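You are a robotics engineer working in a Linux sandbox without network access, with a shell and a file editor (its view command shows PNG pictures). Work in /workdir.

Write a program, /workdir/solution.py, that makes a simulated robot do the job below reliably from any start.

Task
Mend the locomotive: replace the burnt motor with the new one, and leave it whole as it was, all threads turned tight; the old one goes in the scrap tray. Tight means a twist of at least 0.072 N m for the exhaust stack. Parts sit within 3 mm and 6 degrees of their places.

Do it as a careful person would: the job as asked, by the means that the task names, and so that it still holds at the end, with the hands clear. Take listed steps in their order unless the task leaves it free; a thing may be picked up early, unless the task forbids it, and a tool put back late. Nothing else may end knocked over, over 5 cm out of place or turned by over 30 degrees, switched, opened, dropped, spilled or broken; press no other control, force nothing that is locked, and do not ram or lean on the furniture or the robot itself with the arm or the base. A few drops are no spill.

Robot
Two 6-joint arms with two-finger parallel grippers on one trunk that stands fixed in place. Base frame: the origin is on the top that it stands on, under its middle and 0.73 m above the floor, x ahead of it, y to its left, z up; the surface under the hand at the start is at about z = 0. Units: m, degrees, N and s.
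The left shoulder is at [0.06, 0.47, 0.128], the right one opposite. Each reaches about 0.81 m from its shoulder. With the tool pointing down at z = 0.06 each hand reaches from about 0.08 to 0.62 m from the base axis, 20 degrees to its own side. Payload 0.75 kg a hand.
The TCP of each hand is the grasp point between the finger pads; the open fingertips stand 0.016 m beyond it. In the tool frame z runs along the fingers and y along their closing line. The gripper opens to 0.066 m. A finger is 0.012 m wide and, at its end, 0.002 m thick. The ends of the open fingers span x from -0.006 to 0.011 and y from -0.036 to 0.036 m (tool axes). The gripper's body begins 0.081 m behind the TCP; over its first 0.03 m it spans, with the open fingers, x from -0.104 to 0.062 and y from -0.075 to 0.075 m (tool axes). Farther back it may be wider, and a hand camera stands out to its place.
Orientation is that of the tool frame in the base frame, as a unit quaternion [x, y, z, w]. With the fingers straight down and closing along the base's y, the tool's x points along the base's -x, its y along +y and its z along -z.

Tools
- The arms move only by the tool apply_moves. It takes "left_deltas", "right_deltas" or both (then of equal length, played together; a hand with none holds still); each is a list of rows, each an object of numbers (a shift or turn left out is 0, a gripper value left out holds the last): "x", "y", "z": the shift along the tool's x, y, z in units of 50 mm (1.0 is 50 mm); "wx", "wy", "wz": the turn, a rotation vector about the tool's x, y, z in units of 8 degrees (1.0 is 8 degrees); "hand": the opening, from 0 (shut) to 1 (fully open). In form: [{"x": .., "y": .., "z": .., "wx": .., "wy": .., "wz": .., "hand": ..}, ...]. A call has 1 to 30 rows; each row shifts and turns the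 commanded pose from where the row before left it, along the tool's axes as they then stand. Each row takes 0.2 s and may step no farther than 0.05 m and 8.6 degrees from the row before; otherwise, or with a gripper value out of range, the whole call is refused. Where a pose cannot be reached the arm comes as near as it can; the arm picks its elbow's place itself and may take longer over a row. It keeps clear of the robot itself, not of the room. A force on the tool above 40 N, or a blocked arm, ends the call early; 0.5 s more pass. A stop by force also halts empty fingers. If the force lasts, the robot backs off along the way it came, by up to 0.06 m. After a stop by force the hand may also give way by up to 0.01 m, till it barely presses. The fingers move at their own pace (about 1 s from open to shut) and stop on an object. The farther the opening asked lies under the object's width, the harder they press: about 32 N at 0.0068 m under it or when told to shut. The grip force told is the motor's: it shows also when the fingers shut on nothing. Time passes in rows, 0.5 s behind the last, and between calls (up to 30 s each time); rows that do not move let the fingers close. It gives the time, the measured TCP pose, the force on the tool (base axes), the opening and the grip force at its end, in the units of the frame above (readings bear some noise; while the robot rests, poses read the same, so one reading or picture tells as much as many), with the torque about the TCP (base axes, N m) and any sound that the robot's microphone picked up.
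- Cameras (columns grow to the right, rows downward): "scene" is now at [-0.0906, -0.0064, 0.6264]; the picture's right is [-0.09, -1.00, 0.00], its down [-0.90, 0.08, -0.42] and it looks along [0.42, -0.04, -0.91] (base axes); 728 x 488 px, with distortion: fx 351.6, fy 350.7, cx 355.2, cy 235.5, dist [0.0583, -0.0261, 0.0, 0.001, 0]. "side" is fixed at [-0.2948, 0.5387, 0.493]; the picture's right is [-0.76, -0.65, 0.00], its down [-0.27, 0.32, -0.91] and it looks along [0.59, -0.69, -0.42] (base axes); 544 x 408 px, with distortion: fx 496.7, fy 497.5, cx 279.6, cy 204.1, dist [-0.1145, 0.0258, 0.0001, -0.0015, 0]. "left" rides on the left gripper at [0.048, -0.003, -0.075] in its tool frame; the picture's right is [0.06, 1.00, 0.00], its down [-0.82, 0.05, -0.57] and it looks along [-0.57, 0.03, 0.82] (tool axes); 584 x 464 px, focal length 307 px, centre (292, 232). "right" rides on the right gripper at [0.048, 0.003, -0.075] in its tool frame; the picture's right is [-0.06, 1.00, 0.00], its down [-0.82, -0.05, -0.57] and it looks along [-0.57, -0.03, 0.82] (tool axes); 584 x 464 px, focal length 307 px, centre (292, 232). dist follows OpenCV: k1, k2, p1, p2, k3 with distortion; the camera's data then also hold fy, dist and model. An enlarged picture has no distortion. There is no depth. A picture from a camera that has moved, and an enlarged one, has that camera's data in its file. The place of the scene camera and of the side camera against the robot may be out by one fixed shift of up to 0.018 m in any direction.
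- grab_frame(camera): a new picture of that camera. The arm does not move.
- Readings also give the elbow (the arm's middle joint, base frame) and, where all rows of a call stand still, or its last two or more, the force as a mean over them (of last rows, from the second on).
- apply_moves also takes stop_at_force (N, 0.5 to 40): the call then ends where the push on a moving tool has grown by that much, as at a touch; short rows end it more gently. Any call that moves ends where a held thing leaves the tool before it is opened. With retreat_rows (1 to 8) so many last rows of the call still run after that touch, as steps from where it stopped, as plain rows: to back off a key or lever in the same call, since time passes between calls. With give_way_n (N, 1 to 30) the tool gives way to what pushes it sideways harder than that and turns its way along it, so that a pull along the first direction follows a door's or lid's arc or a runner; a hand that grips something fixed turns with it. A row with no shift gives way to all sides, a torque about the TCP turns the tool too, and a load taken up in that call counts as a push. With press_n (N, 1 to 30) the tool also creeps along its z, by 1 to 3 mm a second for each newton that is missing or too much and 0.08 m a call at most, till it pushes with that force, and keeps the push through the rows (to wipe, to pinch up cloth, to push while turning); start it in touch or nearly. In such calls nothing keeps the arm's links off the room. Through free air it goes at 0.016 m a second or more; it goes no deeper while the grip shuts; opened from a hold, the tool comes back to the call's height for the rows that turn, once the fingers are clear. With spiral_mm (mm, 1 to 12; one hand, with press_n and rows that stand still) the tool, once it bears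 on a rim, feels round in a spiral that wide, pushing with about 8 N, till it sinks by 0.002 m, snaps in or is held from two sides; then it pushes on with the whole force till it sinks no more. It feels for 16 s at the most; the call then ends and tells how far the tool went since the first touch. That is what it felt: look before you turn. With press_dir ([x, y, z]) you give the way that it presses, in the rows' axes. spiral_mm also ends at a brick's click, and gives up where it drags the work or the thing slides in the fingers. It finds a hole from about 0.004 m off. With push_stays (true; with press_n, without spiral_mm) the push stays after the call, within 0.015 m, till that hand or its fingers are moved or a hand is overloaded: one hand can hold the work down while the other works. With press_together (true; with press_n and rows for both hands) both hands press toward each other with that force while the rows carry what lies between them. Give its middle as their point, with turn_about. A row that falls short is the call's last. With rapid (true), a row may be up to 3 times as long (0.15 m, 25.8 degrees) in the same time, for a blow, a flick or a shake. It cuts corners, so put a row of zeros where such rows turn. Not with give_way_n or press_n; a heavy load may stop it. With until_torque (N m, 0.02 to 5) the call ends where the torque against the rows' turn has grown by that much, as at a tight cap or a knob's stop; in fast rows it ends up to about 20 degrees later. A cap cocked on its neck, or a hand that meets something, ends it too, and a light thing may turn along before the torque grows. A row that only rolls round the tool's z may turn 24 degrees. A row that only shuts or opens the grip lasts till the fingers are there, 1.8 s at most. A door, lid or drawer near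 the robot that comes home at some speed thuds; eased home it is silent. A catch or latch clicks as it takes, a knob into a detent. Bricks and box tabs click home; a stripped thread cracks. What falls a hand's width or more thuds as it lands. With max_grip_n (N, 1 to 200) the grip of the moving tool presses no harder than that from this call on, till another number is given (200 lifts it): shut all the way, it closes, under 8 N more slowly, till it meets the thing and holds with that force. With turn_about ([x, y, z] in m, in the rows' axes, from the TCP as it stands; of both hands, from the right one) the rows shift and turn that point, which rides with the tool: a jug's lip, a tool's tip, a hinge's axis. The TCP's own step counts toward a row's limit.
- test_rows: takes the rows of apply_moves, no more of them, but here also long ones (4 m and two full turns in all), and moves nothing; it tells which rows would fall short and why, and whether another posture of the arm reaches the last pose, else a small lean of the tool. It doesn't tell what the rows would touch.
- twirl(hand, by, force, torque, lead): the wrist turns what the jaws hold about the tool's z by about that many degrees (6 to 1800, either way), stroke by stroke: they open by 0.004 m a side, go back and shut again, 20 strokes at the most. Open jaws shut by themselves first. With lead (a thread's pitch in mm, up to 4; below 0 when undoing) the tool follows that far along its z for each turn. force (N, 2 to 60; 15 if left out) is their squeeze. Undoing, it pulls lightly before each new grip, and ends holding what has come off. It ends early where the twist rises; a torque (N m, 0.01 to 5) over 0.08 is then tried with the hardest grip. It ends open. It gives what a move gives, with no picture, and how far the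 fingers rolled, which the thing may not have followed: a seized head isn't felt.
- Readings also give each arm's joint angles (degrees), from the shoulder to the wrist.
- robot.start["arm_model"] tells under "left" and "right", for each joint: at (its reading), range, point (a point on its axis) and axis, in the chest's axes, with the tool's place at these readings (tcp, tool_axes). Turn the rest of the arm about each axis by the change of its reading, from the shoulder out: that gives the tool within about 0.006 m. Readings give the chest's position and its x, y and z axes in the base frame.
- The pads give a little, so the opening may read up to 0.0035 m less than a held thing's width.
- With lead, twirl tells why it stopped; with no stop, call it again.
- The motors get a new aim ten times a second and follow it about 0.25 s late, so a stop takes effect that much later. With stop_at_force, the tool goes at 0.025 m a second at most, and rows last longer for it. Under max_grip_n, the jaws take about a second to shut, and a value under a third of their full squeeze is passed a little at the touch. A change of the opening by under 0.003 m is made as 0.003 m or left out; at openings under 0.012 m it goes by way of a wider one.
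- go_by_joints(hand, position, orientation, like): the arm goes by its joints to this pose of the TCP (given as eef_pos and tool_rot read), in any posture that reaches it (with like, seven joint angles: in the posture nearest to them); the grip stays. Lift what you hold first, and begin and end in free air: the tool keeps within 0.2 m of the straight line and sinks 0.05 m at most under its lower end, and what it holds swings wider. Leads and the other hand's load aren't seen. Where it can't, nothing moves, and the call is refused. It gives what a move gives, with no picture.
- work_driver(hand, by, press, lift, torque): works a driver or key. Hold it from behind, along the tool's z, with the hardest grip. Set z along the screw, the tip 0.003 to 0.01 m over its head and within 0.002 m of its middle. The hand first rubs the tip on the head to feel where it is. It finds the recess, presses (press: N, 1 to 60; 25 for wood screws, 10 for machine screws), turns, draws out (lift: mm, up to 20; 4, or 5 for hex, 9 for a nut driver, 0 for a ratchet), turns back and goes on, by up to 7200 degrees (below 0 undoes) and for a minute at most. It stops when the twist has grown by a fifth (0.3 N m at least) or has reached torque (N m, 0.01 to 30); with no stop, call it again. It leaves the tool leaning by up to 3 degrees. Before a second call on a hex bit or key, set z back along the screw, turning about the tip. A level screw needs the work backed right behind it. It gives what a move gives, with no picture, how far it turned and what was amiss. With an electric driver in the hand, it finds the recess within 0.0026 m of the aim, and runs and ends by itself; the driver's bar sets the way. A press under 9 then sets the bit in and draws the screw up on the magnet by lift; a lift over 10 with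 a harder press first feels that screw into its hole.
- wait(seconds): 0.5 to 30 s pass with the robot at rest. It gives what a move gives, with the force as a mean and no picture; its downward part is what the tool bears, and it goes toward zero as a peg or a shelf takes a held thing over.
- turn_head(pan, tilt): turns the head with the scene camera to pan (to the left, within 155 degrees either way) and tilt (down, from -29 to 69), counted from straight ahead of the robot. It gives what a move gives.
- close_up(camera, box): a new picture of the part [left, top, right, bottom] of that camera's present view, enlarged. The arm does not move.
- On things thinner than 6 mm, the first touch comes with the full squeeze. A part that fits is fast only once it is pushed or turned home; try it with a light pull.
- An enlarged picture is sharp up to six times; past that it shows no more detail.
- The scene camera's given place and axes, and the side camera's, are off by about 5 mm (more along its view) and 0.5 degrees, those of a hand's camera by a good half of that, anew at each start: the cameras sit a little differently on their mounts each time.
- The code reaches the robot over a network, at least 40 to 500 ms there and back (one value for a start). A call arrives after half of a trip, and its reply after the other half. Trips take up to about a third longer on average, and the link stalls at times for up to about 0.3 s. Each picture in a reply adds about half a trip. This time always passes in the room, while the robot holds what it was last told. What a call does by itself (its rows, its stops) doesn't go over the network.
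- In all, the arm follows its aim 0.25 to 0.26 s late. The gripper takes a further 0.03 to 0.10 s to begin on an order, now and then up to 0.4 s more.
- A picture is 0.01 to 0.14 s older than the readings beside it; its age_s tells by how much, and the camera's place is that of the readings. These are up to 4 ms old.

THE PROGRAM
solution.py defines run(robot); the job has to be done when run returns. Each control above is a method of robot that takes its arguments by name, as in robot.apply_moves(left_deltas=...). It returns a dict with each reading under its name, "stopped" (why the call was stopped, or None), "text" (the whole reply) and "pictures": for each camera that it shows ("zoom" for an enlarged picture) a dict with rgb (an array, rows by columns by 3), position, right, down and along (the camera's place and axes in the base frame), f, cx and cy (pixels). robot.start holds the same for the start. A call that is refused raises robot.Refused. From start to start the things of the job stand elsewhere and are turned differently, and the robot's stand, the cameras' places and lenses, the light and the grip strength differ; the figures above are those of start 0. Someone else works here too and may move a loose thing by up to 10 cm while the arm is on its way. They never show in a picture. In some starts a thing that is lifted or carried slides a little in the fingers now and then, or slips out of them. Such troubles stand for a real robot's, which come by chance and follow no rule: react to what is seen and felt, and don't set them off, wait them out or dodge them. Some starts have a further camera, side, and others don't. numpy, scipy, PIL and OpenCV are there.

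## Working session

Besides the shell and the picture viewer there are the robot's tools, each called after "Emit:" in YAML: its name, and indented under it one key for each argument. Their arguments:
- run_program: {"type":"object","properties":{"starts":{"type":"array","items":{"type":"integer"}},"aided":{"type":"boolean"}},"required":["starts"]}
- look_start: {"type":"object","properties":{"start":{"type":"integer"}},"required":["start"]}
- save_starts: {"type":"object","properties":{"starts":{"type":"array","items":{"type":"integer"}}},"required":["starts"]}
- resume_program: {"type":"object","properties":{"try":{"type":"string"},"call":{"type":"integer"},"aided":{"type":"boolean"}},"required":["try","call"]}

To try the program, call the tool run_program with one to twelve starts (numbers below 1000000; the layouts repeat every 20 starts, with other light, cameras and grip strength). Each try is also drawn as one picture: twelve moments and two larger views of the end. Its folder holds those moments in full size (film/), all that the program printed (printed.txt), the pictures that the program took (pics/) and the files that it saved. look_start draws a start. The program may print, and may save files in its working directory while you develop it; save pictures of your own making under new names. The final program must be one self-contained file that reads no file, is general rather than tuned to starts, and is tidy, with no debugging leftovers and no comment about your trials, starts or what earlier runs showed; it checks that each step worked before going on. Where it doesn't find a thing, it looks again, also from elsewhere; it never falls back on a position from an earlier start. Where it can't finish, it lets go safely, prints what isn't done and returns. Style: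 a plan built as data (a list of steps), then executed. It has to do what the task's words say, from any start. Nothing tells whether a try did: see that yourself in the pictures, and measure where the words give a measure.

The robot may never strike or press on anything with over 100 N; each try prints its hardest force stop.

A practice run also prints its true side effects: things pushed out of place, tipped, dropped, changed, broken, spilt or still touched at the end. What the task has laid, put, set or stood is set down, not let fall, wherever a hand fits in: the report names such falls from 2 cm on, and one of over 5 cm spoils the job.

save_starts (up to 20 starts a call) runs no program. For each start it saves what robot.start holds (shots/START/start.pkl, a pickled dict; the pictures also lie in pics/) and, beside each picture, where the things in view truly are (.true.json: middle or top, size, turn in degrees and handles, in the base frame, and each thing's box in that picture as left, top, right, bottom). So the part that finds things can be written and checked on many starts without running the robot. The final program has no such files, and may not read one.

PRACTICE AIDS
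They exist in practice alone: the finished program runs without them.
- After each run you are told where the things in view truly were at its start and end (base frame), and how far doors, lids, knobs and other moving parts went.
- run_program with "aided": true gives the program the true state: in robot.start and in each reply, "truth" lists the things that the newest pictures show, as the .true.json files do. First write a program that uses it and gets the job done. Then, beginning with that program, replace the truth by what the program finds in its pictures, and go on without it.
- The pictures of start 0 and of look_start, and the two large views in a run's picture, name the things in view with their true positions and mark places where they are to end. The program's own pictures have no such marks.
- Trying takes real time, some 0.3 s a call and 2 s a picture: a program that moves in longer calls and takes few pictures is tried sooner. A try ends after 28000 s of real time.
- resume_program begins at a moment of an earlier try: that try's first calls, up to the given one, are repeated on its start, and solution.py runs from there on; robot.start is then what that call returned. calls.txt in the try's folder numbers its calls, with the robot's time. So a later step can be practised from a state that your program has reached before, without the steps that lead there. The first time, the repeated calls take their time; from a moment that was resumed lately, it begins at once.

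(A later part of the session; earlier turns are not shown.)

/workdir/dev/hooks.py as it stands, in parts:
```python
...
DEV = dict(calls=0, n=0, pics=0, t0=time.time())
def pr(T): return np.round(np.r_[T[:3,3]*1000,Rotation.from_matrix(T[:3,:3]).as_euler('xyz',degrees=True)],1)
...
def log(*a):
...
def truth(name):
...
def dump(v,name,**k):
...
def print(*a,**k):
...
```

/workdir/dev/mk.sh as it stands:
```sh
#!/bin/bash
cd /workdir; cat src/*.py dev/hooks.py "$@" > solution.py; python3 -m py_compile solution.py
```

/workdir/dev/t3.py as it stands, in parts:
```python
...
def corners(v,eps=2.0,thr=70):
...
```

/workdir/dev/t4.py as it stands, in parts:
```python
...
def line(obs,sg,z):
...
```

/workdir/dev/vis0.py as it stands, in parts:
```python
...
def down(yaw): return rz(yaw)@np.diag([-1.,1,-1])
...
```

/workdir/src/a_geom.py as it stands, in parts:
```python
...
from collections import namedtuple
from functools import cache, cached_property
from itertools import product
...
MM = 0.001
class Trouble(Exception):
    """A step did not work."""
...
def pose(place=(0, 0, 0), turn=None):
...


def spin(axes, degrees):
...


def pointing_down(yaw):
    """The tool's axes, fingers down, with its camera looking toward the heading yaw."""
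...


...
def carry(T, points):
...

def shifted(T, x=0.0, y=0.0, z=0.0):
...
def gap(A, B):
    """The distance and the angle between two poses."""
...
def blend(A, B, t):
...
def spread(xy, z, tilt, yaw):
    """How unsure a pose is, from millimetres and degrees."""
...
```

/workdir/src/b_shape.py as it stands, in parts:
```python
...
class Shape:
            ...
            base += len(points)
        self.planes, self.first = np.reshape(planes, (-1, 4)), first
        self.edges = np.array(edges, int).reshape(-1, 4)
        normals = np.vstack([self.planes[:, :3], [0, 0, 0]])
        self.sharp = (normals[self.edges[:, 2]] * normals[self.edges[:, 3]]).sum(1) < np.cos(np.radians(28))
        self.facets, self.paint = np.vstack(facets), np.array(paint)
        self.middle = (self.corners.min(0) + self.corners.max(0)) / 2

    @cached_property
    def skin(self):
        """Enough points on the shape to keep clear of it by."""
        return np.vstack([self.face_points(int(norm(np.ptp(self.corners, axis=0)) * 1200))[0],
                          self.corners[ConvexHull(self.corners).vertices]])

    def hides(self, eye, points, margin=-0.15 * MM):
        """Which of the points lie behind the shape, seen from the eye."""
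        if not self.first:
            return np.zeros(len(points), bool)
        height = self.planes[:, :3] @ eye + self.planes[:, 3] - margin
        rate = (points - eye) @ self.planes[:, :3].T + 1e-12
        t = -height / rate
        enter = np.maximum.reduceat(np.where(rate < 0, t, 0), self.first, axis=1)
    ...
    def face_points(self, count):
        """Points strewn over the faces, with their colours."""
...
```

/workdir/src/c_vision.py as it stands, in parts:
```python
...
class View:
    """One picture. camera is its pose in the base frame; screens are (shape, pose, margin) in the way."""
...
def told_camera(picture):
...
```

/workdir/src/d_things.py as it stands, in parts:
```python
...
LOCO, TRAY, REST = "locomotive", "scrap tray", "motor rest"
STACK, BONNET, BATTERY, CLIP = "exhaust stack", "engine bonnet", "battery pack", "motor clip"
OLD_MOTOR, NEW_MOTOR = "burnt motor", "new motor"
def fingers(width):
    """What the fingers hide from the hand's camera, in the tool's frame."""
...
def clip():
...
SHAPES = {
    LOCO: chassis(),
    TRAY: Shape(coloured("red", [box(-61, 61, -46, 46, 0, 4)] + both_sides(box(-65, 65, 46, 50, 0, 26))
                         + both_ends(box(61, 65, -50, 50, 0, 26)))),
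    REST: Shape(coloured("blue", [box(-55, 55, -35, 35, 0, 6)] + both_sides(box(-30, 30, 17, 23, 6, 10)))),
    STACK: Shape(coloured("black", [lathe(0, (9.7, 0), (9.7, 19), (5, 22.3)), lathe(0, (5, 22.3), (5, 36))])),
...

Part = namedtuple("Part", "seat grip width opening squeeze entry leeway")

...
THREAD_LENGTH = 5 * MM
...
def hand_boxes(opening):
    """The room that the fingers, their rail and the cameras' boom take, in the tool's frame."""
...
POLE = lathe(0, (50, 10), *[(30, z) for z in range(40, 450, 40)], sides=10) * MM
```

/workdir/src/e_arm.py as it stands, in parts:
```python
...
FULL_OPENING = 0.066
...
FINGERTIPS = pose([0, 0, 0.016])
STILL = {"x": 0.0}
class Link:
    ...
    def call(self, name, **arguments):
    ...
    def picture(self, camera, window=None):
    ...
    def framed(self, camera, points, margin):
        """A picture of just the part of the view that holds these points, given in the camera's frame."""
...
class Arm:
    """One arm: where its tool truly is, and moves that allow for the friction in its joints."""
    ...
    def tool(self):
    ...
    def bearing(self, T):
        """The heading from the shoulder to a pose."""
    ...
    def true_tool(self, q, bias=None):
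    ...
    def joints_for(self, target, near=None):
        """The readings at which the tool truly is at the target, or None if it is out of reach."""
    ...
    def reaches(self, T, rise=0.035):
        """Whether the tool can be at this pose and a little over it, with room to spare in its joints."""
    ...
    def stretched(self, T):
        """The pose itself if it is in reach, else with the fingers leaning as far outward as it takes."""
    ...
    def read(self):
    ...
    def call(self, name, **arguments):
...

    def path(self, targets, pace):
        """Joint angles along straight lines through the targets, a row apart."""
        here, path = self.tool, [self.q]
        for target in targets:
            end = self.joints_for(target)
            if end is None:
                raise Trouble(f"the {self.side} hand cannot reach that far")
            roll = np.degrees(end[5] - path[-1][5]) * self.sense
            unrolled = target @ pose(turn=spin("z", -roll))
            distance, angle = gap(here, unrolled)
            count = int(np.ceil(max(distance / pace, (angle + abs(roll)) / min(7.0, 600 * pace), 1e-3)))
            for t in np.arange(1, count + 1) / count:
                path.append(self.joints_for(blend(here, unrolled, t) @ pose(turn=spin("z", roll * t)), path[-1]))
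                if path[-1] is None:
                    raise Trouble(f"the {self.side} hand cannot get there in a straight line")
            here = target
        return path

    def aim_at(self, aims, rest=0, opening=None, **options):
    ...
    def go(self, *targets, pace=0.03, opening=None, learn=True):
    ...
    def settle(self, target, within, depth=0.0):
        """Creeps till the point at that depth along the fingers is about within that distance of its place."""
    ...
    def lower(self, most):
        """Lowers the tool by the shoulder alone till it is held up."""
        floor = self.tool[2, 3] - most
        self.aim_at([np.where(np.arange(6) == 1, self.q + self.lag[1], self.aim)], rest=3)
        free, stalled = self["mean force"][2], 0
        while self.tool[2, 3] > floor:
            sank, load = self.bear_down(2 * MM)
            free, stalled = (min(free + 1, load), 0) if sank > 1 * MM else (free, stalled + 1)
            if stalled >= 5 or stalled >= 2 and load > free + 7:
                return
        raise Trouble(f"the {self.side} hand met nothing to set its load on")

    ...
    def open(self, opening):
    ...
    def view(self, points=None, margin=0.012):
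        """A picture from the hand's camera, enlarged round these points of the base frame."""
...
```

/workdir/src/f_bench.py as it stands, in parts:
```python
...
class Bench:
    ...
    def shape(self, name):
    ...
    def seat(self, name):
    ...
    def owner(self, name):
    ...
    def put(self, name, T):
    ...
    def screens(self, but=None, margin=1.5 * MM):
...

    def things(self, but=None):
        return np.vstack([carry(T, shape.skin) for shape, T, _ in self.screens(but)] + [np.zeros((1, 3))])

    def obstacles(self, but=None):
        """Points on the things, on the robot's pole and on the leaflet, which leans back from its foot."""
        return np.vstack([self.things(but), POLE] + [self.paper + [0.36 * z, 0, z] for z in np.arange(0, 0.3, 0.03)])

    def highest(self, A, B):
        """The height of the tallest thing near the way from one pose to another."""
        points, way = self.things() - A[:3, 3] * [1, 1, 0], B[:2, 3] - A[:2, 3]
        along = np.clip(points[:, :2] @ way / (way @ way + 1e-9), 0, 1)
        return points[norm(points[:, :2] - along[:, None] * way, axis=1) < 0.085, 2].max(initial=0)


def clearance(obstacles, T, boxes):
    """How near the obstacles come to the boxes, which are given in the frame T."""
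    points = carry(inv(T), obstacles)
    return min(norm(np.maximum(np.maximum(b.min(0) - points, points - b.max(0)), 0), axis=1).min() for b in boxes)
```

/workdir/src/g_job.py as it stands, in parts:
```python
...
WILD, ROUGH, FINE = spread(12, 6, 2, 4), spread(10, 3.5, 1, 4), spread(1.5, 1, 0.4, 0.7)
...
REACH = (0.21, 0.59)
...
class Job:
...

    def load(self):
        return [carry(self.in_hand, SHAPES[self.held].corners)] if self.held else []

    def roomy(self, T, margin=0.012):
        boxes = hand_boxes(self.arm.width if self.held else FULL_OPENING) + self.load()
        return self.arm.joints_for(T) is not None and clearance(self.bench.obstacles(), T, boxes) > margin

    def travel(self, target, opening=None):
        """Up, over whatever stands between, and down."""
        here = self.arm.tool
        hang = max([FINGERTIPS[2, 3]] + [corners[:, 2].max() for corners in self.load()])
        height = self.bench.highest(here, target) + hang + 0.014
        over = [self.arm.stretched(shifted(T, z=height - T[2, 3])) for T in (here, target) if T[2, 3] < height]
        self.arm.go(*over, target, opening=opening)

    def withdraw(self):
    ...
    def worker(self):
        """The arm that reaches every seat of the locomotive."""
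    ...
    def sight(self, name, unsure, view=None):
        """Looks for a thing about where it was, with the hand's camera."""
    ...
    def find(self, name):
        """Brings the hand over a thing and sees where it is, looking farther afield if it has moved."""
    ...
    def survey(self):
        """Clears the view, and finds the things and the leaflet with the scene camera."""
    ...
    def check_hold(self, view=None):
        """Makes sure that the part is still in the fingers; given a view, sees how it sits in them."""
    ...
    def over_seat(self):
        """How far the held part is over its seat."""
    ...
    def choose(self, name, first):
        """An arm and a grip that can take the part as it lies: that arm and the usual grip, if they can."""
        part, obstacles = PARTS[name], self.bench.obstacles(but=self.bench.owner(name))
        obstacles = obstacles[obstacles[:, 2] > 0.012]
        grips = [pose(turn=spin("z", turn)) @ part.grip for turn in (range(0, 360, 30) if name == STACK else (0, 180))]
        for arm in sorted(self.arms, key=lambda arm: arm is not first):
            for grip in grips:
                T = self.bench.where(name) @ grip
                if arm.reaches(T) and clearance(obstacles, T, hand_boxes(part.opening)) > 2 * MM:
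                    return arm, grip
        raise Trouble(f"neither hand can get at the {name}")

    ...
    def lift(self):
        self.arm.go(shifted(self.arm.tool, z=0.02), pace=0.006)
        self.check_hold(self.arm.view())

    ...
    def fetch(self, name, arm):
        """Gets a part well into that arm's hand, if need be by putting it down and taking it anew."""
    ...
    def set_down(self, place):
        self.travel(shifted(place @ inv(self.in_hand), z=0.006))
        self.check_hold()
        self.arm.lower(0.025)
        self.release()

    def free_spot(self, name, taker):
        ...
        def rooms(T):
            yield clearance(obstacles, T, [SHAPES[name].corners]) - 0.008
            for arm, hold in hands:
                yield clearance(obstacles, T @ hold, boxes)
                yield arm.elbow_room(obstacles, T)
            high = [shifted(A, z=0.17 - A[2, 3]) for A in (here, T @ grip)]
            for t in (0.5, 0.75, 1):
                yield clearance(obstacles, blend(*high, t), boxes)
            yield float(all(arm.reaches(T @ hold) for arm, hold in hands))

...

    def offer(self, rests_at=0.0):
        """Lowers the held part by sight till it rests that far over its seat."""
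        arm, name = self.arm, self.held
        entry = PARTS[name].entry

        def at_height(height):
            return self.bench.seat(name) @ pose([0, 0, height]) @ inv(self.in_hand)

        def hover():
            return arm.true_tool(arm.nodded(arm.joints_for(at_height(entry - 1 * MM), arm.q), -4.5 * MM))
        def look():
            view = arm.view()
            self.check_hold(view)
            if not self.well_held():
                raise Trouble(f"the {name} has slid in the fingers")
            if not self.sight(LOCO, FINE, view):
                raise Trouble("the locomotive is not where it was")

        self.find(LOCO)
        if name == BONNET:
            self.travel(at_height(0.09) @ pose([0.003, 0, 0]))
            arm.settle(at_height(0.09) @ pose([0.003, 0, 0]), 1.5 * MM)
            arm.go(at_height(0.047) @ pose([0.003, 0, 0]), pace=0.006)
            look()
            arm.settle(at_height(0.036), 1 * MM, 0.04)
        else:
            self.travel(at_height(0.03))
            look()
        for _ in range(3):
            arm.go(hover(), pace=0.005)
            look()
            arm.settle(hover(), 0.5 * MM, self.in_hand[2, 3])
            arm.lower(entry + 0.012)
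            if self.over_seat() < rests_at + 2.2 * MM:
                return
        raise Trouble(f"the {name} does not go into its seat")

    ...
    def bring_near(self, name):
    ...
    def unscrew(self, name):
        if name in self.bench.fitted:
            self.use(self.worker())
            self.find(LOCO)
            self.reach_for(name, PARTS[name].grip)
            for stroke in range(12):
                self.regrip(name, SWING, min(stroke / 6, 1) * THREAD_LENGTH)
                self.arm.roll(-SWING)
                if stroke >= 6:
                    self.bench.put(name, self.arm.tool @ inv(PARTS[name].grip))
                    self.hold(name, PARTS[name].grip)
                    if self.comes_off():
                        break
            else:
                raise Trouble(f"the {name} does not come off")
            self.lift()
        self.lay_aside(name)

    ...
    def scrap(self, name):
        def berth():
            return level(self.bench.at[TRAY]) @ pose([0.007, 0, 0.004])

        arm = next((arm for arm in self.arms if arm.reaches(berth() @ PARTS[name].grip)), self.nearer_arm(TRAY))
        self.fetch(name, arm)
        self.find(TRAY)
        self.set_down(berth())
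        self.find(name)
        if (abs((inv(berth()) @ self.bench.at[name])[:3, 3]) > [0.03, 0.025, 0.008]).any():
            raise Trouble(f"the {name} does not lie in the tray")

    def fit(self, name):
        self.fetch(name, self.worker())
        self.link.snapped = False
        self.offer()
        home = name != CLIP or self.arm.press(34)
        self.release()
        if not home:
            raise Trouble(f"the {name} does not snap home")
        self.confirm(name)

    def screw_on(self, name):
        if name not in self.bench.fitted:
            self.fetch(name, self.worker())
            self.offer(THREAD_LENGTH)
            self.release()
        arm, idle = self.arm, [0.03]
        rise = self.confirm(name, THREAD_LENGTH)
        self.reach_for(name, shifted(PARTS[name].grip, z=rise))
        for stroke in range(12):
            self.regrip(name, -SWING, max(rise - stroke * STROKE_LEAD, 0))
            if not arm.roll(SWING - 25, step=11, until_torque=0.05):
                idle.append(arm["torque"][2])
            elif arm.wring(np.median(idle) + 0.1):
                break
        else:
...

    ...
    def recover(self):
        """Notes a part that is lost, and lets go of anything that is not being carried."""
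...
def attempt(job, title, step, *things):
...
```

```bash
cd /workdir; mkdir -p dev/v1 && cp src/*.py dev/v1/ && python3 - <<'E'
import re
def sub(f,a,b,n=1):
    s=open(f).read(); assert s.count(a)>=1,(f,a); open(f,'w').write(s.replace(a,b,n))
sub('src/a_geom.py','from functools import cache, cached_property','from functools import cache')
sub('src/b_shape.py','''    @cached_property
    def skin(self):
        """Enough points on the shape to keep clear of it by."""
        return np.vstack([self.face_points(int(norm(np.ptp(self.corners, axis=0)) * 1200))[0],
                          self.corners[ConvexHull(self.corners).vertices]])
''','''    @cache
    def skin(self, grain):
        """Points all over the shape, about that far apart."""
        points = np.vstack([self.corners, self.face_points(30000)[0]])
        return points[np.unique(np.round(points / grain), axis=0, return_index=True)[1]]

    def distance(self, points):
        """About how far the nearest of the points is from the shape; below zero if it is inside."""
        return np.maximum.reduceat(points @ self.planes[:, :3].T + self.planes[:, 3], self.first, axis=1).min(initial=1)
''')
sub('src/f_bench.py','''    def things(self, but=None):
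        return np.vstack([carry(T, shape.skin) for shape, T, _ in self.screens(but)] + [np.zeros((1, 3))])

    def obstacles(self, but=None):
        """Points on the things, on the robot's pole and on the leaflet, which leans back from its foot."""
        return np.vstack([self.things(but), POLE] + [self.paper + [0.36 * z, 0, z] for z in np.arange(0, 0.3, 0.03)])

    def highest(self, A, B):
        """The height of the tallest thing near the way from one pose to another."""
        points, way = self.things() - A[:3, 3] * [1, 1, 0], B[:2, 3] - A[:2, 3]
        along = np.clip(points[:, :2] @ way / (way @ way + 1e-9), 0, 1)
        return points[norm(points[:, :2] - along[:, None] * way, axis=1) < 0.085, 2].max(initial=0)
''','''    def things(self, grain, but=None):
        return np.vstack([carry(T, shape.skin(grain)) for shape, T, _ in self.screens(but)] + [np.zeros((1, 3))])

    def obstacles(self, grain=0.012, but=None):
        """Points on the things, on the robot's pole and on the leaflet, which leans back from its foot."""
        leaflet = [self.paper + [0.36 * z, 0, z] for z in np.arange(0, 0.3, 0.03)]
        return np.vstack([self.things(grain, but), POLE, *leaflet])
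''')
sub('src/f_bench.py','''def clearance(obstacles, T, boxes):''','''def lowest(T, solids):
    return min(carry(T, corners)[:, 2].min() for corners in solids)


def clearance(obstacles, T, boxes):''')
sub('src/e_arm.py','''    def path(self, targets, pace):
        """Joint angles along straight lines through the targets, a row apart."""
        here, path = self.tool, [self.q]
        for target in targets:
            end = self.joints_for(target)
            if end is None:
                raise Trouble(f"the {self.side} hand cannot reach that far")
            roll = np.degrees(end[5] - path[-1][5]) * self.sense
            unrolled = target @ pose(turn=spin("z", -roll))
            distance, angle = gap(here, unrolled)
            count = int(np.ceil(max(distance / pace, (angle + abs(roll)) / min(7.0, 600 * pace), 1e-3)))
            for t in np.arange(1, count + 1) / count:
                path.append(self.joints_for(blend(here, unrolled, t) @ pose(turn=spin("z", roll * t)), path[-1]))
                if path[-1] is None:
                    raise Trouble(f"the {self.side} hand cannot get there in a straight line")
            here = target
        return path
''','''    def line(self, q, target, pace):
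        """Poses a row apart, straight from these joint angles to the target, the wrist rolling the way that it can."""
        here, end = self.true_tool(q), self.joints_for(target)
        if end is None:
            raise Trouble(f"the {self.side} hand cannot reach that far")
        roll = np.degrees(end[5] - q[5]) * self.sense
        unrolled = target @ pose(turn=spin("z", -roll))
        distance, angle = gap(here, unrolled)
        count = int(np.ceil(max(distance / pace, (angle + abs(roll)) / min(7.0, 600 * pace), 1e-3)))
        return [blend(here, unrolled, t) @ pose(turn=spin("z", roll * t)) for t in np.arange(1, count + 1) / count]

    def path(self, targets, pace):
        """Joint angles along straight lines through the targets, with a pause at each corner."""
        path = [self.q]
        for target in targets:
            path += path[1:][-1:]
            for T in self.line(path[-1], target, pace):
                path.append(self.joints_for(T, path[-1]))
                if path[-1] is None:
                    raise Trouble(f"the {self.side} hand cannot get there in a straight line")
        return path
''')
sub('src/e_arm.py','''            if stalled >= 5 or stalled >= 2 and load > free + 7:''','''            if stalled >= 5 or load > free + (7 if stalled >= 2 else 13):''')
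sub('src/e_arm.py','''free, stalled = (min(free + 1, load), 0) if sank''','''free, stalled = (min(free + 0.5, load), 0) if sank''')
g='src/g_job.py'
sub(g,'''    def load(self):
        return [carry(self.in_hand, SHAPES[self.held].corners)] if self.held else []

    def roomy(self, T, margin=0.012):
        boxes = hand_boxes(self.arm.width if self.held else FULL_OPENING) + self.load()
        return self.arm.joints_for(T) is not None and clearance(self.bench.obstacles(), T, boxes) > margin

    def travel(self, target, opening=None):
        """Up, over whatever stands between, and down."""
        here = self.arm.tool
        hang = max([FINGERTIPS[2, 3]] + [corners[:, 2].max() for corners in self.load()])
        height = self.bench.highest(here, target) + hang + 0.014
        over = [self.arm.stretched(shifted(T, z=height - T[2, 3])) for T in (here, target) if T[2, 3] < height]
        self.arm.go(*over, target, opening=opening)
''','''    def bulk(self):
        """The room that the hand takes with what it holds, in the tool's frame."""
        if self.held:
            return hand_boxes(self.arm.width) + [carry(self.in_hand, SHAPES[self.held].corners)]
        return hand_boxes(FULL_OPENING)

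    def roomy(self, T):
        return self.arm.joints_for(T) is not None and clearance(self.bench.obstacles(), T, self.bulk()) > 0.012

    def travel(self, target, opening=None):
        """Up, over whatever stands between, and down; a part is carried slowly and no higher than it takes."""
        margin, floor, pace = (0.009, 0.02, 0.015) if self.held else (0.02, 0.07, 0.03)
        here, things, bulk, height = self.arm.tool, self.bench.things(4 * MM), self.bulk(), 0.0
        for T in [here] + self.arm.line(self.arm.q, target, 0.008):
            A = shifted(T, z=max(0, height - T[2, 3]))
            while lowest(A, bulk) < floor or clearance(things, A, bulk) < margin:
                A = shifted(A, z=5 * MM)
                height = A[2, 3]
        over = [self.arm.stretched(shifted(T, z=height - T[2, 3])) for T in (here, target) if T[2, 3] < height]
        self.arm.go(*over, target, pace=pace, opening=opening)
''')
sub(g,'''        self.arm.go(shifted(self.arm.tool, z=0.02), pace=0.006)
        self.check_hold(self.arm.view())''','''        self.arm.go(self.arm.stretched(shifted(self.arm.tool, z=0.02)), pace=0.006)
        self.check_hold(self.arm.view())''')
sub(g,'''        self.travel(shifted(place @ inv(self.in_hand), z=0.006))
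        self.check_hold()
        self.arm.lower(0.025)''','''        self.travel(shifted(place @ inv(self.in_hand), z=0.009))
        self.check_hold()
        self.arm.lower(0.03)''')
sub(g,'''        self.find(LOCO)
        if name == BONNET:
            self.travel(at_height(0.09) @ pose([0.003, 0, 0]))
            arm.settle(at_height(0.09) @ pose([0.003, 0, 0]), 1.5 * MM)
            arm.go(at_height(0.047) @ pose([0.003, 0, 0]), pace=0.006)
            look()
            arm.settle(at_height(0.036), 1 * MM, 0.04)
        else:''','''        if name == BONNET:
            self.find(LOCO)
            self.travel(at_height(0.085) @ pose([0.003, 0, 0]))
            arm.settle(at_height(0.085) @ pose([0.003, 0, 0]), 1.5 * MM)
            arm.go(at_height(0.047) @ pose([0.003, 0, 0]), pace=0.006)
            look()
            arm.settle(at_height(0.036), 1 * MM, 0.04)
        else:''')
sub(g,'''            if self.over_seat() < rests_at + 2.2 * MM:''','''            if self.over_seat() < rests_at + max(2.2 * MM, entry - 2.5 * MM):''')
sub(g,'''        self.fetch(name, arm)
        self.find(TRAY)
        self.set_down(berth())''','''        self.fetch(name, arm)
        self.travel(shifted(berth() @ inv(self.in_hand), z=0.05))
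        if not self.sight(TRAY, WILD):
            self.find(TRAY)
        self.set_down(berth())''')
sub(g,'''            yield float(all(arm.reaches(T @ hold) for arm, hold in hands))''','''            yield REACH[1] + 0.008 - norm(T[:2, 3] - taker.pivots[0, :2])
            yield float(all(arm.reaches(T @ hold) for arm, hold in hands))''')
E
grep -n "over_seat" runs/033_start*/log.txt | awk '{print $3}' | sort -n | tr '\n' ' ' | cut -c1-1500; cat dev/x.py | head -30; cat dev/lv.py dev/lib.py; python3 -c "
import json;d=json.load(open('/workdir/shots/0/pics/000_scene.true.json'));print(d)" | cut -c1-1500
```

```text
-2.2 -0.5 -0.4 -0.3 -0.3 -0.3 -0.2 -0.2 -0.1 -0.1 -0.1 -0.1 0.0 0.0 0.0 0.0 0.0 0.0 0.0 0.0 0.0 0.0 0.0 0.0 0.0 0.1 0.1 0.1 0.1 0.1 0.2 0.2 0.3 0.4 0.4 0.4 0.4 0.5 0.5 0.6 0.7 0.7 0.9 0.9 0.9 1.0 1.3 1.5 1.5 1.7 2.0 2.2 2.2 2.3 2.4 2.7 2.9 3.0 3.0 3.0 3.1 3.1 3.3 3.3 3.4 3.4 3.6 3.6 3.6 3.7 3.7 3.8 3.8 4.2 4.4 5.1 5.1 5.4 5.6 6.1 6.1 6.4 6.5 7.1 7.4 7.6 8.4 8.6 8.6 8.6 8.7 8.7 8.9 10.3 10.5 10.8 11.4 11.5 12.5 13.8 14.2 15.4 15.5 15.9 16.1 17.3 17.7 17.9 18.1 
def run(robot):
    job=load_state(robot,'029_start3',2); DEV['job']=job
    a=job.arm=job.arms[1]; name=REST
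    job.bench.at.pop(NEW_MOTOR)
    job.find(name); T0=job.bench.at[name]
    def look(tag):
        DEV['quiet']=True
        v=a.view(carry(T0,SHAPES[name].corners),0.015); f=job.screen(v,name).locate(SHAPES[name],job.bench.at[name],spread(4,3,2,2)); job.bench.at[name]=f.pose
        DEV['quiet']=False
        log(tag,'aim-q',np.degrees(a.aim-a.q).round(2)[3:5],'q',np.degrees(a.q).round(2)[3:5],'tcp',(a.tool[:3,3]*1000).round(1),'seen',pr(f.pose),round(f.score,2))
        REC.append((a.q,inv(a.tool@a.mount)@f.pose,tag))
    REC=[]
    for j in (3,4):
        for k,s in enumerate([1]*20+[-1]*30):
            a.aim_at([a.aim+np.eye(6)[j]*s*np.radians(0.1)])
            if k%5==4: look(j)
            else: log(j,'aim-q',np.degrees(a.aim-a.q).round(2)[3:5],'q',np.degrees(a.q).round(2)[3:5],'tcp',(a.tool[:3,3]*1000).round(1))
    T=pose(T0[:3,3]*[1,1,0]+[0,0,0.15],spin('z',a.bearing(T0)))
    for roll in (-120,-80,-40,0,40,80,120,80,40,0,-40,-80,-120):
        a.go(T@pose(turn=spin('z',roll))@pose([-0.02,0,0],pointing_down(0))); look(f'roll{roll}')
    for back in (0.0,0.03,0.06,0.09,0.06,0.03,0.0):
        a.go(T@pose([-back,0,0],pointing_down(0))); look(f'back{back}')
    pickle.dump(REC,open('rec.pkl','wb'))
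"""view logged fits: lv.py run n n n"""
from bun import *
import sys
ims=[]
for n in sys.argv[2:]:
    v=undump(glob.glob(f'/workdir/runs/{sys.argv[1]}*/L{int(n):03d}.pkl')[0]); d=v.d; m=Shape(*d['shape'])
    im=ov(v,[(m,d['fit'][0])],1.1 if v.size[0]<600 else 0.9,0.7); cv2.putText(im,f"{n} {d['name_']} {d['fit'][1]:.2f} {d['fit'][2]:.2f}",(5,20),0,0.6,(255,255,255),2); ims.append(im)
grid(ims,min(3,len(ims)))
import os,glob
os.environ['OMP_NUM_THREADS']='1'; os.environ['OPENBLAS_NUM_THREADS']='1'
for f in sorted(glob.glob('/workdir/src/*.py'))+['/workdir/dev/hooks.py']: exec(compile(open(f).read(),f,'exec'))
DEV['quiet']=True
from mont import mont
{'time_s': 0.0, 'things': [{'name': 'diesel locomotive', 'centre': [0.217, -0.034, 0.056], 'size': [0.216, 0.08, 0.111], 'yaw': -66.0, 'tilt': 0, 'foot_top_z': [0.0, 0.111], 'box': [292, 188, 411, 261]}, {'name': 'new motor', 'centre': [0.206, 0.227, 0.017], 'size': [0.066, 0.028, 0.022], 'yaw': -90.0, 'tilt': 0, 'foot_top_z': [0.006, 0.028], 'box': [194, 228, 232, 245]}, {'name': 'engine bonnet', 'centre': [0.228, -0.058, 0.065], 'size': [0.124, 0.056, 0.054], 'yaw': -66.0, 'tilt': 0, 'foot_top_z': [0.038, 0.092], 'box': [328, 168, 406, 236]}, {'name': 'exhaust stack', 'centre': [0.245, -0.096, 0.11], 'size': [0.02, 0.02, 0.036], 'yaw': -66.0, 'tilt': 0, 'foot_top_z': [0.092, 0.128], 'box': [382, 169, 395, 189]}, {'name': 'scrap tray', 'top': [0.258, -0.271, 0.004], 'size': [0.122, 0.092], 'yaw': -107.0}, {'name': 'locomotive leaflet', 'centre': [0.469, -0.071, 0.133], 'size': [0.42, 0.193, 0.265], 'yaw': -86.0, 'tilt': 0, 'foot_top_z': [0.0, 0.265], 'box': [239, -21, 484, 168]}, {'name': 'motor rest', 'centre': [0.206, 0.22, 0.005], 'size': [0.11, 0.07, 0.01], 'yaw': -90.0, 'tilt': 0, 'foot_top_z': [0.0, 0.01], 'box': [187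, 220, 251, 260]}, {'name': 'scrap tray', 'centre': [0.258, -0.271, 0.013], 'size': [0.13, 0.1, 0.026], 'yaw': -107.0, 'tilt': 0, 'foot_top_z': [0.0, 0.026], 'box': [435, 163, 510, 225]}]}
```

```bash
cd /workdir; cat dev/bun.py | head -50; python3 - <<'E'
def sub(f,a,b,n=1):
    s=open(f).read(); assert s.count(a)>=1,(f,a); open(f,'w').write(s.replace(a,b,n))
g='src/g_job.py'
sub(g,'''    def offer(self, rests_at=0.0):
        """Lowers the held part by sight till it rests that far over its seat."""''','''    def offer(self):
        """Lowers the held part by sight till it rests in its seat."""''')
sub(g,'rests_at + max(2.2 * MM, entry - 2.5 * MM):','PARTS[name].proud:')
sub(g,'self.offer(THREAD_LENGTH)','self.offer()')
d='src/d_things.py'
s=open(d).read()
a=s.index('Part = namedtuple'); b=s.index('THREAD_LENGTH')
s=s[:a]+'''Part = namedtuple("Part", "seat grip width opening squeeze entry proud leeway")


def part(seat, grip, width, opening, squeeze, entry, proud, leeway=(6, 5, 6, 6)):
    """Where a part sits in the locomotive, how it is held, how far over its seat it meets its guides,
    how far over it it may stand once it is in them, and how far it may be out of place in the fingers."""
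    return Part(pose(np.array(seat) * MM), pose(np.array(grip) * MM, pointing_down(180)),
                width * MM, opening * MM, squeeze, entry * MM, proud * MM, spread(*leeway))


PARTS = {
    STACK: part(seat=(68, 0, 92), grip=(0, 0, 21), width=19.4, opening=32, squeeze=30, entry=6, proud=6.5, leeway=(1.8, 5, 2.5, 90)),
    BONNET: part(seat=(26, 0, 38), grip=(-2, 0, 44), width=56, opening=66, squeeze=22, entry=9, proud=3),
    BATTERY: part(seat=(22, 0, 64), grip=(-3, 0, 22), width=32, opening=48, squeeze=20, entry=4.5, proud=2.2),
    CLIP: part(seat=(22, 0, 38), grip=(-3, 0, 32), width=45, opening=60, squeeze=32, entry=8, proud=3.5),
    OLD_MOTOR: part(seat=(22, 0, 38), grip=(-3, 0, 25.5), width=28, opening=40, squeeze=22, entry=6.4, proud=4.1),
    NEW_MOTOR: part(seat=(22, 0, 38), grip=(-3, 0, 25.5), width=28, opening=40, squeeze=22, entry=6.4, proud=4.1),
}
'''+s[b:]
open(d,'w').write(s)
sub(g,'self.bench.obstacles(but=self.bench.owner(name))','self.bench.obstacles(6 * MM, but=self.bench.owner(name))')
E
cat > dev/drop.py <<'E'

# ---- injected drops
RNG=np.random.default_rng()
_send=Arm.send
def _send2(self,rows,**o):
    job=DEV.get('job')
    if job and job.held and DEV.get('drop') is not None and self is job.arm:
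        for k,r in enumerate(rows):
            DEV['drop']-=50*norm([r.get('x',0),r.get('y',0),r.get('z',0)])
            if DEV['drop']<=0:
                DEV['drop']=None; name=job.held
                rows=[dict(r) for r in rows[:k+3]]; rows[k]['hand']=1.0 if self.width>0.04 else float((self.width+0.025)/FULL_OPENING)
                _send(self,rows+[STILL]*2); _send(self,[{'hand':0.0},STILL]); self.aim=self.q
                DEV['drops']=DEV.get('drops',0)+1
                log('INJECTED',name,pr(self.tool@job.in_hand),'w',self.width)
                return 'the held thing left the tool'
    return _send(self,rows,**o)
Arm.send=_send2
E
cat > dev/x.py <<'E'
def gather(job,name):
    a=job.arm; last=a.tool@job.in_hand; job.held=None
    a.call('wait',seconds=1.5); a.open(FULL_OPENING); a.go(a.stretched(shifted(a.tool,z=max(0.02,0.2-a.tool[2,3]))))
    k=DEV['drops']; n=[0]; got=[None]
    def save(v,kind):
        n[0]+=1; t=truth(name); got[0]=t or got[0]
        v.screens=[(fingers(x.width),x.tool,0.7*MM) for x in job.arms]
        dump(v,f'D{k:02d}_{n[0]}{kind}',name_=name,truth=DEV.get('truth'),bench=copy.deepcopy(vars(job.bench)),last=last,tool=a.tool)
    try: job.find(LOCO)
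    except Trouble as t: log('no loco',t)
    for yaw in (0,120,-120):
        T=pose(last[:3,3]*[1,1,0]+[0,0,0.19],spin('z',a.bearing(last)+yaw))@pose([-0.03,0,0],pointing_down(0))
        T=a.stretched(T)
        if not job.roomy(T): continue
        job.travel(T); save(a.view(),'w')
        if got[0]: save(a.view(np.array([got[0]['centre']])+RNG.normal(size=3)*0.004,0.1 if name==BONNET else 0.06),'z')
    job.withdraw()
    cam=told_camera(job.link.picture('scene')); save(View(job.link.framed('scene',carry(inv(cam),last[None,:3,3]),0.16)),'s')
    t=got[0]; log('LANDED',k,name,t and (np.round(np.array(t['centre'])*1000),t['yaw'],t['tilt']),'in loco frame',t and (carry(inv(job.bench.at[LOCO]),t['centre'])*1000).round(),'from',pr(inv(job.bench.at[LOCO])@last))
    if t:
        T=pose(t['centre'],spin('z',t['yaw']))@pose(-SHAPES[name].middle); job.bench.put(name,T)
    return t
def run(robot):
    DEV['inrun']=True; job=Job(robot); DEV['job']=job
    job.survey(); job.bring_near(NEW_MOTOR)
    w=job.worker()
    for name,step in ((STACK,Job.unscrew),(BONNET,Job.lay_aside),(BATTERY,Job.lay_aside),(CLIP,Job.lay_aside),(OLD_MOTOR,Job.lay_aside),(NEW_MOTOR,None)):
        try:
            log('=== PART',name)
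            if step: attempt(job,name,step,name)
        except Exception: log(traceback.format_exc()); return
    job.bench.full=job.bench.fitted
    order=[OLD_MOTOR,NEW_MOTOR,CLIP,BATTERY,BONNET,STACK]
    for name in order:
        for rep in range(2):
            try:
                log('=== DROP',name)
                job.fetch(name,w)
                side=RNG.choice([-1,1])
                T=job.bench.at[LOCO]@pose([RNG.uniform(-0.03,0.09),side*RNG.uniform(0.015,0.06)*(1 if rep else 1.2),RNG.uniform(0.08,0.13)+(0.02 if name==BONNET else 0)],spin('z',RNG.uniform(-25,25)))
                if name==BONNET: T=job.bench.at[LOCO]@pose([RNG.uniform(0.03,0.09),side*RNG.uniform(0.02,0.06),0.115],spin('z',RNG.uniform(-25,25)))
                job.travel(T@inv(job.in_hand))
                DEV['drop']=1
                job.arm.go(job.bench.at[LOCO]@pose([0,side*0.02,0])@inv(job.bench.at[LOCO])@job.arm.tool,pace=0.01)
            except Trouble as t:
                log('trouble',t); DEV['drop']=None
                if not job.held or job.arm.width>0.005: 
                    job.recover(); break
                try: t=gather(job,name)
                except Trouble as t: log('gather trouble',t); break
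                if not t or t['tilt']>3: break
            except Exception: log(traceback.format_exc()); return
    log('END')
E
dev/mk.sh dev/drop.py dev/x.py
```

```text
from lib import *
def epts(m,eye,step):
    front=np.r_[m.planes[:,:3]@eye+m.planes[:,3]>0,True]
    a,b=front[m.edges[:,2]],front[m.edges[:,3]]
    edges=m.edges[(a!=b)|(a&b&m.sharp)]
    A,B=m.corners[edges[:,0]],m.corners[edges[:,1]]
    length=norm(unit(A-eye)-unit(B-eye),axis=1)/step+1e-9
    ends=np.cumsum(length); u=np.arange(0.5,length.sum()); k=np.searchsorted(ends,u)
    t=1-(ends[k]-u)/length[k]
    return edges[k,:2],t,A[k]+(B-A)[k]*t[:,None],unit(B-A)[k]
def bundle(geom,par,free,views,radii,sig=3.0):
    par=dict(par); nf=len(free); N=nf+6*len(views)
    flat=lambda g: np.vstack([p for _,p in g[0]]+list(g[1]))*MM
    for R in radii:
        cache={}; st=[]
        for i,o in enumerate(views):
            a=o.get('args',())
            if a not in cache:
                m=Shape(*geom(par,*a)); cache[a]=(m,[(flat(geom({**par,k:par[k]+0.01},*a))-m.corners)/0.01 for k in free])
            m,dV=cache[a]; v,T=o['v'],o['T']; o['m']=m
            e,t,P,D=epts(m,carry(inv(T),v.camera[:3,3]),3/v.f); ok=v.shows(m,T,P); e,t,P,D=e[ok],t[ok],P[ok],D[ok]
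            L=inv(v.camera)@T; C=carry(L,P); uv=v.pixels(C); n=unit(v.pixels(carry(L,P+0.1*MM*D))-uv)[:,::-1]*[-1,1]
            d,w=v.nearest_edges(uv,n,R); r=-d
            g=np.c_[n*v.f/C[:,2:],-(n*C[:,:2]).sum(1)*v.f/C[:,2]**2]@L[:3,:3]
            J=np.zeros((len(e),N)); k=nf+6*i; J[:,k:k+6]=np.c_[g,np.cross(P,g)]
            for j in range(nf): J[:,j]=((dV[j][e[:,0]]*(1-t[:,None])+dV[j][e[:,1]]*t[:,None])*g).sum(1)
            st.append((J,r,w)); good=(w>0.3)&(abs(r)<1); o['q']=(round(good.mean(),2),round(float(np.sqrt(np.mean(r[good]**2))),2))
        J,r,w=[np.concatenate(x) for x in zip(*st)]; x=np.zeros(N)
        pri=np.r_[np.full(nf,1/sig**2),np.concatenate([np.repeat(1/np.array(o.get('prior',(0.01,0.1)))**2,3) for o in views])]
        for it in range(6):
            rr=r+J@x; sg=max(0.6,R*0.4*0.85**it); W=w/(1+(rr/sg)**2)**2/(sg*sg*4)
            H=J.T@(J*W[:,None])+np.diag(pri); x=-np.linalg.solve(H,J.T@(W*r))
        for j,k in enumerate(free): par[k]+=x[j]
        for i,o in enumerate(views): o['T']=o['T']@twist(x[nf+6*i:nf+6*i+6])
    sd=np.sqrt(np.diag(inv(H)))
    print(', '.join(f'{k}={par[k]:.2f}({sd[j]:.2f})' for j,k in enumerate(free))); print([tuple(map(float,o['q'])) for o in views])
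    return par
def ov(v,items,z=1.6,gamma=0.6):
    rgb=v.rgb; v.rgb=((rgb/255.)**gamma*255).astype(np.uint8); im=overlay(v,items,z); v.rgb=rgb; return im
def grid(ims,cols,f='/workdir/pics/v.png'):
    h,w=ims[0].shape[:2]; ims=[cv2.resize(i,(w,h)) for i in ims]
    while len(ims)%cols: ims.append(np.zeros_like(ims[0]))
    cv2.imwrite(f,np.vstack([np.hstack(ims[i:i+cols]) for i in range(0,len(ims),cols)]))
def tap(x0,x1,y0,y1,z0,z1,c,h):
    x0,x1=sorted((x0,x1)); y0,y1=sorted((y0,y1))
    return np.vstack([box(x0,x1,y0,y1,z0,z1-h),box(x0+c,x1-c,y0+c,y1-c,z1,z1)[::2]])
```

Emit:
run_program:
  starts: [16,17,19,0,2,7,8,11]
  aided: true

```text
start 16: the program ran to its end; ended at 739 s after 367 calls; force stops 0; side effects: none; picture: runs/034_start16/film.png
truly, at the start (base frame, m): diesel locomotive middle [0.287, -0.037, 0.056], turned -122.0 degrees; new motor middle [0.206, 0.227, 0.017], turned -90.0 degrees; engine bonnet middle [0.273, -0.059, 0.065], turned -122.0 degrees; exhaust stack middle [0.25, -0.094, 0.11], turned -122.0 degrees; scrap tray top [0.213, -0.328, 0.004], turned -110.0 degrees; locomotive leaflet middle [0.506, 0.027, 0.133], turned -93.0 degrees; scrap tray middle [0.213, -0.328, 0.013], turned -110.0 degrees; motor rest middle [0.206, 0.22, 0.005], turned -90.0 degrees
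truly, at the end (base frame, m): diesel locomotive middle [0.286, -0.038, 0.056], turned -123.0 degrees; new motor middle [0.24, -0.01, 0.014], turned -99.0 degrees; battery pack middle [0.367, -0.108, 0.008], turned -129.0 degrees; engine bonnet middle [0.137, -0.096, 0.027], turned -48.0 degrees; motor clip middle [0.318, -0.06, 0.015], turned -123.0 degrees; exhaust stack middle [0.135, -0.159, 0.018], turned 148.0 degrees; burnt motor middle [0.186, 0.072, 0.011], turned 175.0 degrees; scrap tray top [0.213, -0.328, 0.004], turned -110.0 degrees; scrap tray middle [0.213, -0.328, 0.013], turned -110.0 degrees; motor rest middle [0.206, 0.22, 0.005], turned -90.0 degrees

start 17: the program crashed; ended at 462 s after 223 calls; force stops 0; side effects: none; picture: runs/034_start17/film.png
truly, at the start (base frame, m): diesel locomotive middle [0.324, -0.079, 0.056], turned -21.0 degrees; new motor middle [0.306, 0.227, 0.017], turned -90.0 degrees; engine bonnet middle [0.348, -0.088, 0.065], turned -21.0 degrees; exhaust stack middle [0.388, -0.103, 0.11], turned -21.0 degrees; scrap tray top [0.355, -0.355, 0.004], turned -83.0 degrees; scrap tray middle [0.355, -0.355, 0.013], turned -83.0 degrees; motor rest middle [0.306, 0.22, 0.005], turned -90.0 degrees; locomotive leaflet middle [0.595, 0.011, 0.133], turned -96.0 degrees
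truly, at the end (base frame, m): diesel locomotive middle [0.324, -0.079, 0.056], turned -21.0 degrees; new motor middle [0.147, 0.018, 0.011], turned -120.0 degrees; battery pack middle [0.458, -0.251, 0.008], turned -2.0 degrees; engine bonnet middle [0.222, -0.194, 0.027], turned -23.0 degrees; motor clip middle [0.115, -0.096, 0.015], turned -1.0 degrees; exhaust stack middle [0.353, -0.222, 0.018], turned -47.0 degrees; burnt motor middle [0.268, -0.279, 0.011], turned 121.0 degrees; scrap tray top [0.355, -0.355, 0.004], turned -83.0 degrees; scrap tray middle [0.355, -0.355, 0.013], turned -83.0 degrees; motor rest middle [0.306, 0.22, 0.005], turned -90.0 degrees; locomotive leaflet middle [0.595, 0.011, 0.133], turned -96.0 degrees
Traceback (most recent call last):
  File "solution.py", line 1689, in run
    job.travel(T@inv(job.in_hand))
    ~~~~~~~~~~^^^^^^^^^^^^^^^^^^^^
  File "solution.py", line 994, in travel
    self.arm.go(*over, target, pace=pace, opening=opening)
    ~~~~~~~~~~~^^^^^^^^^^^^^^^^^^^^^^^^^^^^^^^^^^^^^^^^^^^
  File "solution.py", line 764, in go
    self.follow(self.path(targets, pace), opening, learn)
    ~~~~~~~~~~~^^^^^^^^^^^^^^^^^^^^^^^^^^^^^^^^^^^^^^^^^^
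  File "solution.py", line 1583, in _follow2
    r=_follow(self,path,*a,**k)
  File "solution.py", line 752, in follow
    raise Trouble(f"the {self.side} hand was stopped: {stopped}")
<run_path>.Trouble: the right hand was stopped: stopped in row 12 (right hand): the held thing left the tool; the commanded pose is now the measured one

During handling of the above exception, another exception occurred:

Traceback (most recent call last):
  File "solution.py", line 1696, in run
    try: t=gather(job,name)
           ~~~~~~^^^^^^^^^^
  File "solution.py", line 1651, in gather
    k=DEV['drops']; n=[0]; got=[None]
      ~~~^^^^^^^^^
KeyError: 'drops'

start 19: the program ran to its end; ended at 811 s after 406 calls; force stops 0; side effects: gd motor burnt was dropped, not set down; picture: runs/034_start19/film.png
truly, at the start (base frame, m): diesel locomotive middle [0.283, -0.022, 0.056], turned -126.0 degrees; new motor middle [0.306, 0.227, 0.017], turned -90.0 degrees; engine bonnet middle [0.268, -0.043, 0.065], turned -126.0 degrees; exhaust stack middle [0.243, -0.077, 0.11], turned -126.0 degrees; scrap tray top [0.294, -0.333, 0.004], turned -95.0 degrees; scrap tray middle [0.294, -0.333, 0.013], turned -95.0 degrees; locomotive leaflet middle [0.575, -0.012, 0.133], turned -92.0 degrees; motor rest middle [0.306, 0.22, 0.005], turned -90.0 degrees
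truly, at the end (base frame, m): diesel locomotive middle [0.282, -0.023, 0.056], turned -127.0 degrees; new motor middle [0.187, 0.041, 0.011], turned -134.0 degrees; battery pack middle [0.191, -0.033, 0.008], turned -146.0 degrees; engine bonnet middle [0.106, 0.048, 0.027], turned 99.0 degrees; motor clip middle [0.293, -0.195, 0.015], turned -142.0 degrees; exhaust stack middle [0.345, -0.028, 0.01], turned -107.0 degrees; burnt motor middle [0.282, -0.145, 0.011], turned 12.0 degrees; scrap tray top [0.294, -0.333, 0.004], turned -95.0 degrees; scrap tray middle [0.294, -0.333, 0.013], turned -95.0 degrees; motor rest middle [0.306, 0.22, 0.005], turned -90.0 degrees

start 0: the program ran to its end; ended at 848 s after 383 calls; force stops 0; side effects: gd exhaust on the floor; gd motor burnt was dropped, not set down; picture: runs/034_start0/film.png
truly, at the start (base frame, m): diesel locomotive middle [0.217, -0.034, 0.056], turned -66.0 degrees; new motor middle [0.206, 0.227, 0.017], turned -90.0 degrees; engine bonnet middle [0.228, -0.058, 0.065], turned -66.0 degrees; exhaust stack middle [0.245, -0.096, 0.11], turned -66.0 degrees; scrap tray top [0.258, -0.271, 0.004], turned -107.0 degrees; locomotive leaflet middle [0.469, -0.071, 0.133], turned -86.0 degrees; motor rest middle [0.206, 0.22, 0.005], turned -90.0 degrees; scrap tray middle [0.258, -0.271, 0.013], turned -107.0 degrees
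truly, at the end (base frame, m): diesel locomotive middle [0.217, -0.035, 0.056], turned -67.0 degrees; new motor middle [0.085, -0.117, 0.011], turned -159.0 degrees; battery pack middle [0.087, 0.05, 0.008], turned -62.0 degrees; engine bonnet middle [0.345, 0.038, 0.043], turned -84.0 degrees; motor clip middle [0.315, -0.036, 0.024], turned -142.0 degrees; exhaust stack middle [-0.72, -0.035, -0.72], turned -93.0 degrees; burnt motor middle [0.299, 0.007, 0.011], turned -46.0 degrees; scrap tray top [0.258, -0.271, 0.004], turned -107.0 degrees; scrap tray middle [0.258, -0.271, 0.013], turned -107.0 degrees; motor rest middle [0.206, 0.22, 0.005], turned -90.0 degrees; locomotive leaflet middle [0.47, -0.07, 0.133], turned -86.0 degrees

start 2: the program ran to its end; ended at 707 s after 345 calls; force stops 0; side effects: gd motor burnt was dropped, not set down; picture: runs/034_start2/film.png
truly, at the start (base frame, m): diesel locomotive middle [0.181, -0.067, 0.056], turned -70.0 degrees; new motor middle [0.106, 0.227, 0.017], turned -90.0 degrees; engine bonnet middle [0.19, -0.091, 0.065], turned -70.0 degrees; exhaust stack middle [0.204, -0.131, 0.11], turned -70.0 degrees; scrap tray top [0.155, -0.291, 0.004], turned -91.0 degrees; scrap tray middle [0.155, -0.291, 0.013], turned -91.0 degrees; locomotive leaflet middle [0.426, -0.097, 0.133], turned -89.0 degrees
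truly, at the end (base frame, m): diesel locomotive middle [0.182, -0.068, 0.056], turned -71.0 degrees; new motor middle [0.196, -0.04, 0.066], turned -62.0 degrees; battery pack middle [0.27, -0.174, 0.026], turned 33.0 degrees; engine bonnet middle [0.008, -0.203, 0.027], turned -59.0 degrees; motor clip middle [0.129, -0.186, 0.015], turned -114.0 degrees; exhaust stack middle [0.033, -0.171, 0.018], turned 107.0 degrees; burnt motor middle [0.088, -0.166, 0.014], turned -102.0 degrees; scrap tray top [0.155, -0.292, 0.004], turned -91.0 degrees; scrap tray middle [0.155, -0.292, 0.013], turned -91.0 degrees; motor rest middle [0.106, 0.22, 0.005], turned -90.0 degrees; locomotive leaflet middle [0.426, -0.097, 0.133], turned -89.0 degrees

start 7: the program ran to its end; ended at 870 s after 390 calls; force stops 0; side effects: gd motor burnt was dropped, not set down; picture: runs/034_start7/film.png
truly, at the start (base frame, m): diesel locomotive middle [0.221, -0.056, 0.056], turned -119.0 degrees; new motor middle [0.206, 0.227, 0.017], turned -90.0 degrees; engine bonnet middle [0.209, -0.079, 0.065], turned -119.0 degrees; exhaust stack middle [0.188, -0.115, 0.11], turned -119.0 degrees; scrap tray top [0.259, -0.351, 0.004], turned -89.0 degrees; scrap tray middle [0.259, -0.351, 0.013], turned -89.0 degrees; motor rest middle [0.206, 0.22, 0.005], turned -90.0 degrees
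truly, at the end (base frame, m): diesel locomotive middle [0.22, -0.056, 0.056], turned -118.0 degrees; new motor middle [0.287, -0.079, 0.011], turned -129.0 degrees; battery pack middle [0.078, -0.1, 0.016], turned -18.0 degrees; engine bonnet middle [0.282, -0.2, 0.028], turned -130.0 degrees; motor clip middle [0.048, -0.248, 0.015], turned -121.0 degrees; exhaust stack middle [0.246, -0.074, 0.049], turned 51.0 degrees; burnt motor middle [0.161, -0.049, 0.011], turned -129.0 degrees; scrap tray top [0.259, -0.351, 0.004], turned -89.0 degrees; scrap tray middle [0.259, -0.351, 0.013], turned -89.0 degrees; motor rest middle [0.206, 0.22, 0.005], turned -90.0 degrees

start 8: the program ran to its end; ended at 692 s after 306 calls; force stops 0; side effects: gd motor burnt was dropped, not set down; picture: runs/034_start8/film.png
truly, at the start (base frame, m): diesel locomotive middle [0.21, -0.009, 0.056], turned -11.0 degrees; new motor middle [0.206, 0.227, 0.017], turned -90.0 degrees; engine bonnet middle [0.235, -0.014, 0.065], turned -11.0 degrees; exhaust stack middle [0.276, -0.023, 0.11], turned -11.0 degrees; scrap tray top [0.212, -0.336, 0.004], turned -83.0 degrees; locomotive leaflet middle [0.459, -0.131, 0.133], turned -91.0 degrees; scrap tray middle [0.212, -0.336, 0.013], turned -83.0 degrees; motor rest middle [0.206, 0.22, 0.005], turned -90.0 degrees
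truly, at the end (base frame, m): diesel locomotive middle [0.21, -0.011, 0.056], turned -11.0 degrees; new motor middle [0.183, -0.103, 0.011], turned 59.0 degrees; battery pack middle [0.31, -0.146, 0.008], turned -32.0 degrees; engine bonnet middle [0.258, -0.166, 0.048], turned 11.0 degrees; motor clip middle [0.343, -0.18, 0.017], turned -19.0 degrees; exhaust stack middle [0.238, -0.182, 0.01], turned 2.0 degrees; burnt motor middle [0.413, 0.225, 0.014], turned -129.0 degrees; scrap tray top [0.212, -0.336, 0.004], turned -83.0 degrees; scrap tray middle [0.212, -0.336, 0.013], turned -83.0 degrees; motor rest middle [0.206, 0.22, 0.005], turned -90.0 degrees; locomotive leaflet middle [0.459, -0.131, 0.133], turned -91.0 degrees

start 11: the program ran to its end; ended at 869 s after 417 calls; force stops 0; side effects: gd motor burnt was dropped, not set down; picture: runs/034_start11/film.png
truly, at the start (base frame, m): diesel locomotive middle [0.331, -0.019, 0.056], turned -104.0 degrees; new motor middle [0.256, 0.227, 0.017], turned -90.0 degrees; engine bonnet middle [0.325, -0.044, 0.065], turned -104.0 degrees; exhaust stack middle [0.315, -0.085, 0.11], turned -104.0 degrees; scrap tray top [0.249, -0.312, 0.004], turned -97.0 degrees; scrap tray middle [0.249, -0.312, 0.013], turned -97.0 degrees; locomotive leaflet middle [0.557, 0.036, 0.133], turned -91.0 degrees; motor rest middle [0.256, 0.22, 0.005], turned -90.0 degrees
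truly, at the end (base frame, m): diesel locomotive middle [0.331, -0.02, 0.056], turned -104.0 degrees; new motor middle [0.366, -0.102, 0.011], turned -107.0 degrees; battery pack middle [0.395, -0.121, 0.008], turned -101.0 degrees; engine bonnet middle [0.405, -0.229, 0.028], turned -177.0 degrees; motor clip middle [0.438, -0.138, 0.015], turned -90.0 degrees; exhaust stack middle [0.264, -0.083, 0.018], turned 85.0 degrees; burnt motor middle [0.418, 0.029, 0.014], turned -104.0 degrees; scrap tray top [0.249, -0.312, 0.004], turned -97.0 degrees; scrap tray middle [0.249, -0.312, 0.013], turned -97.0 degrees; motor rest middle [0.256, 0.22, 0.005], turned -90.0 degrees
```

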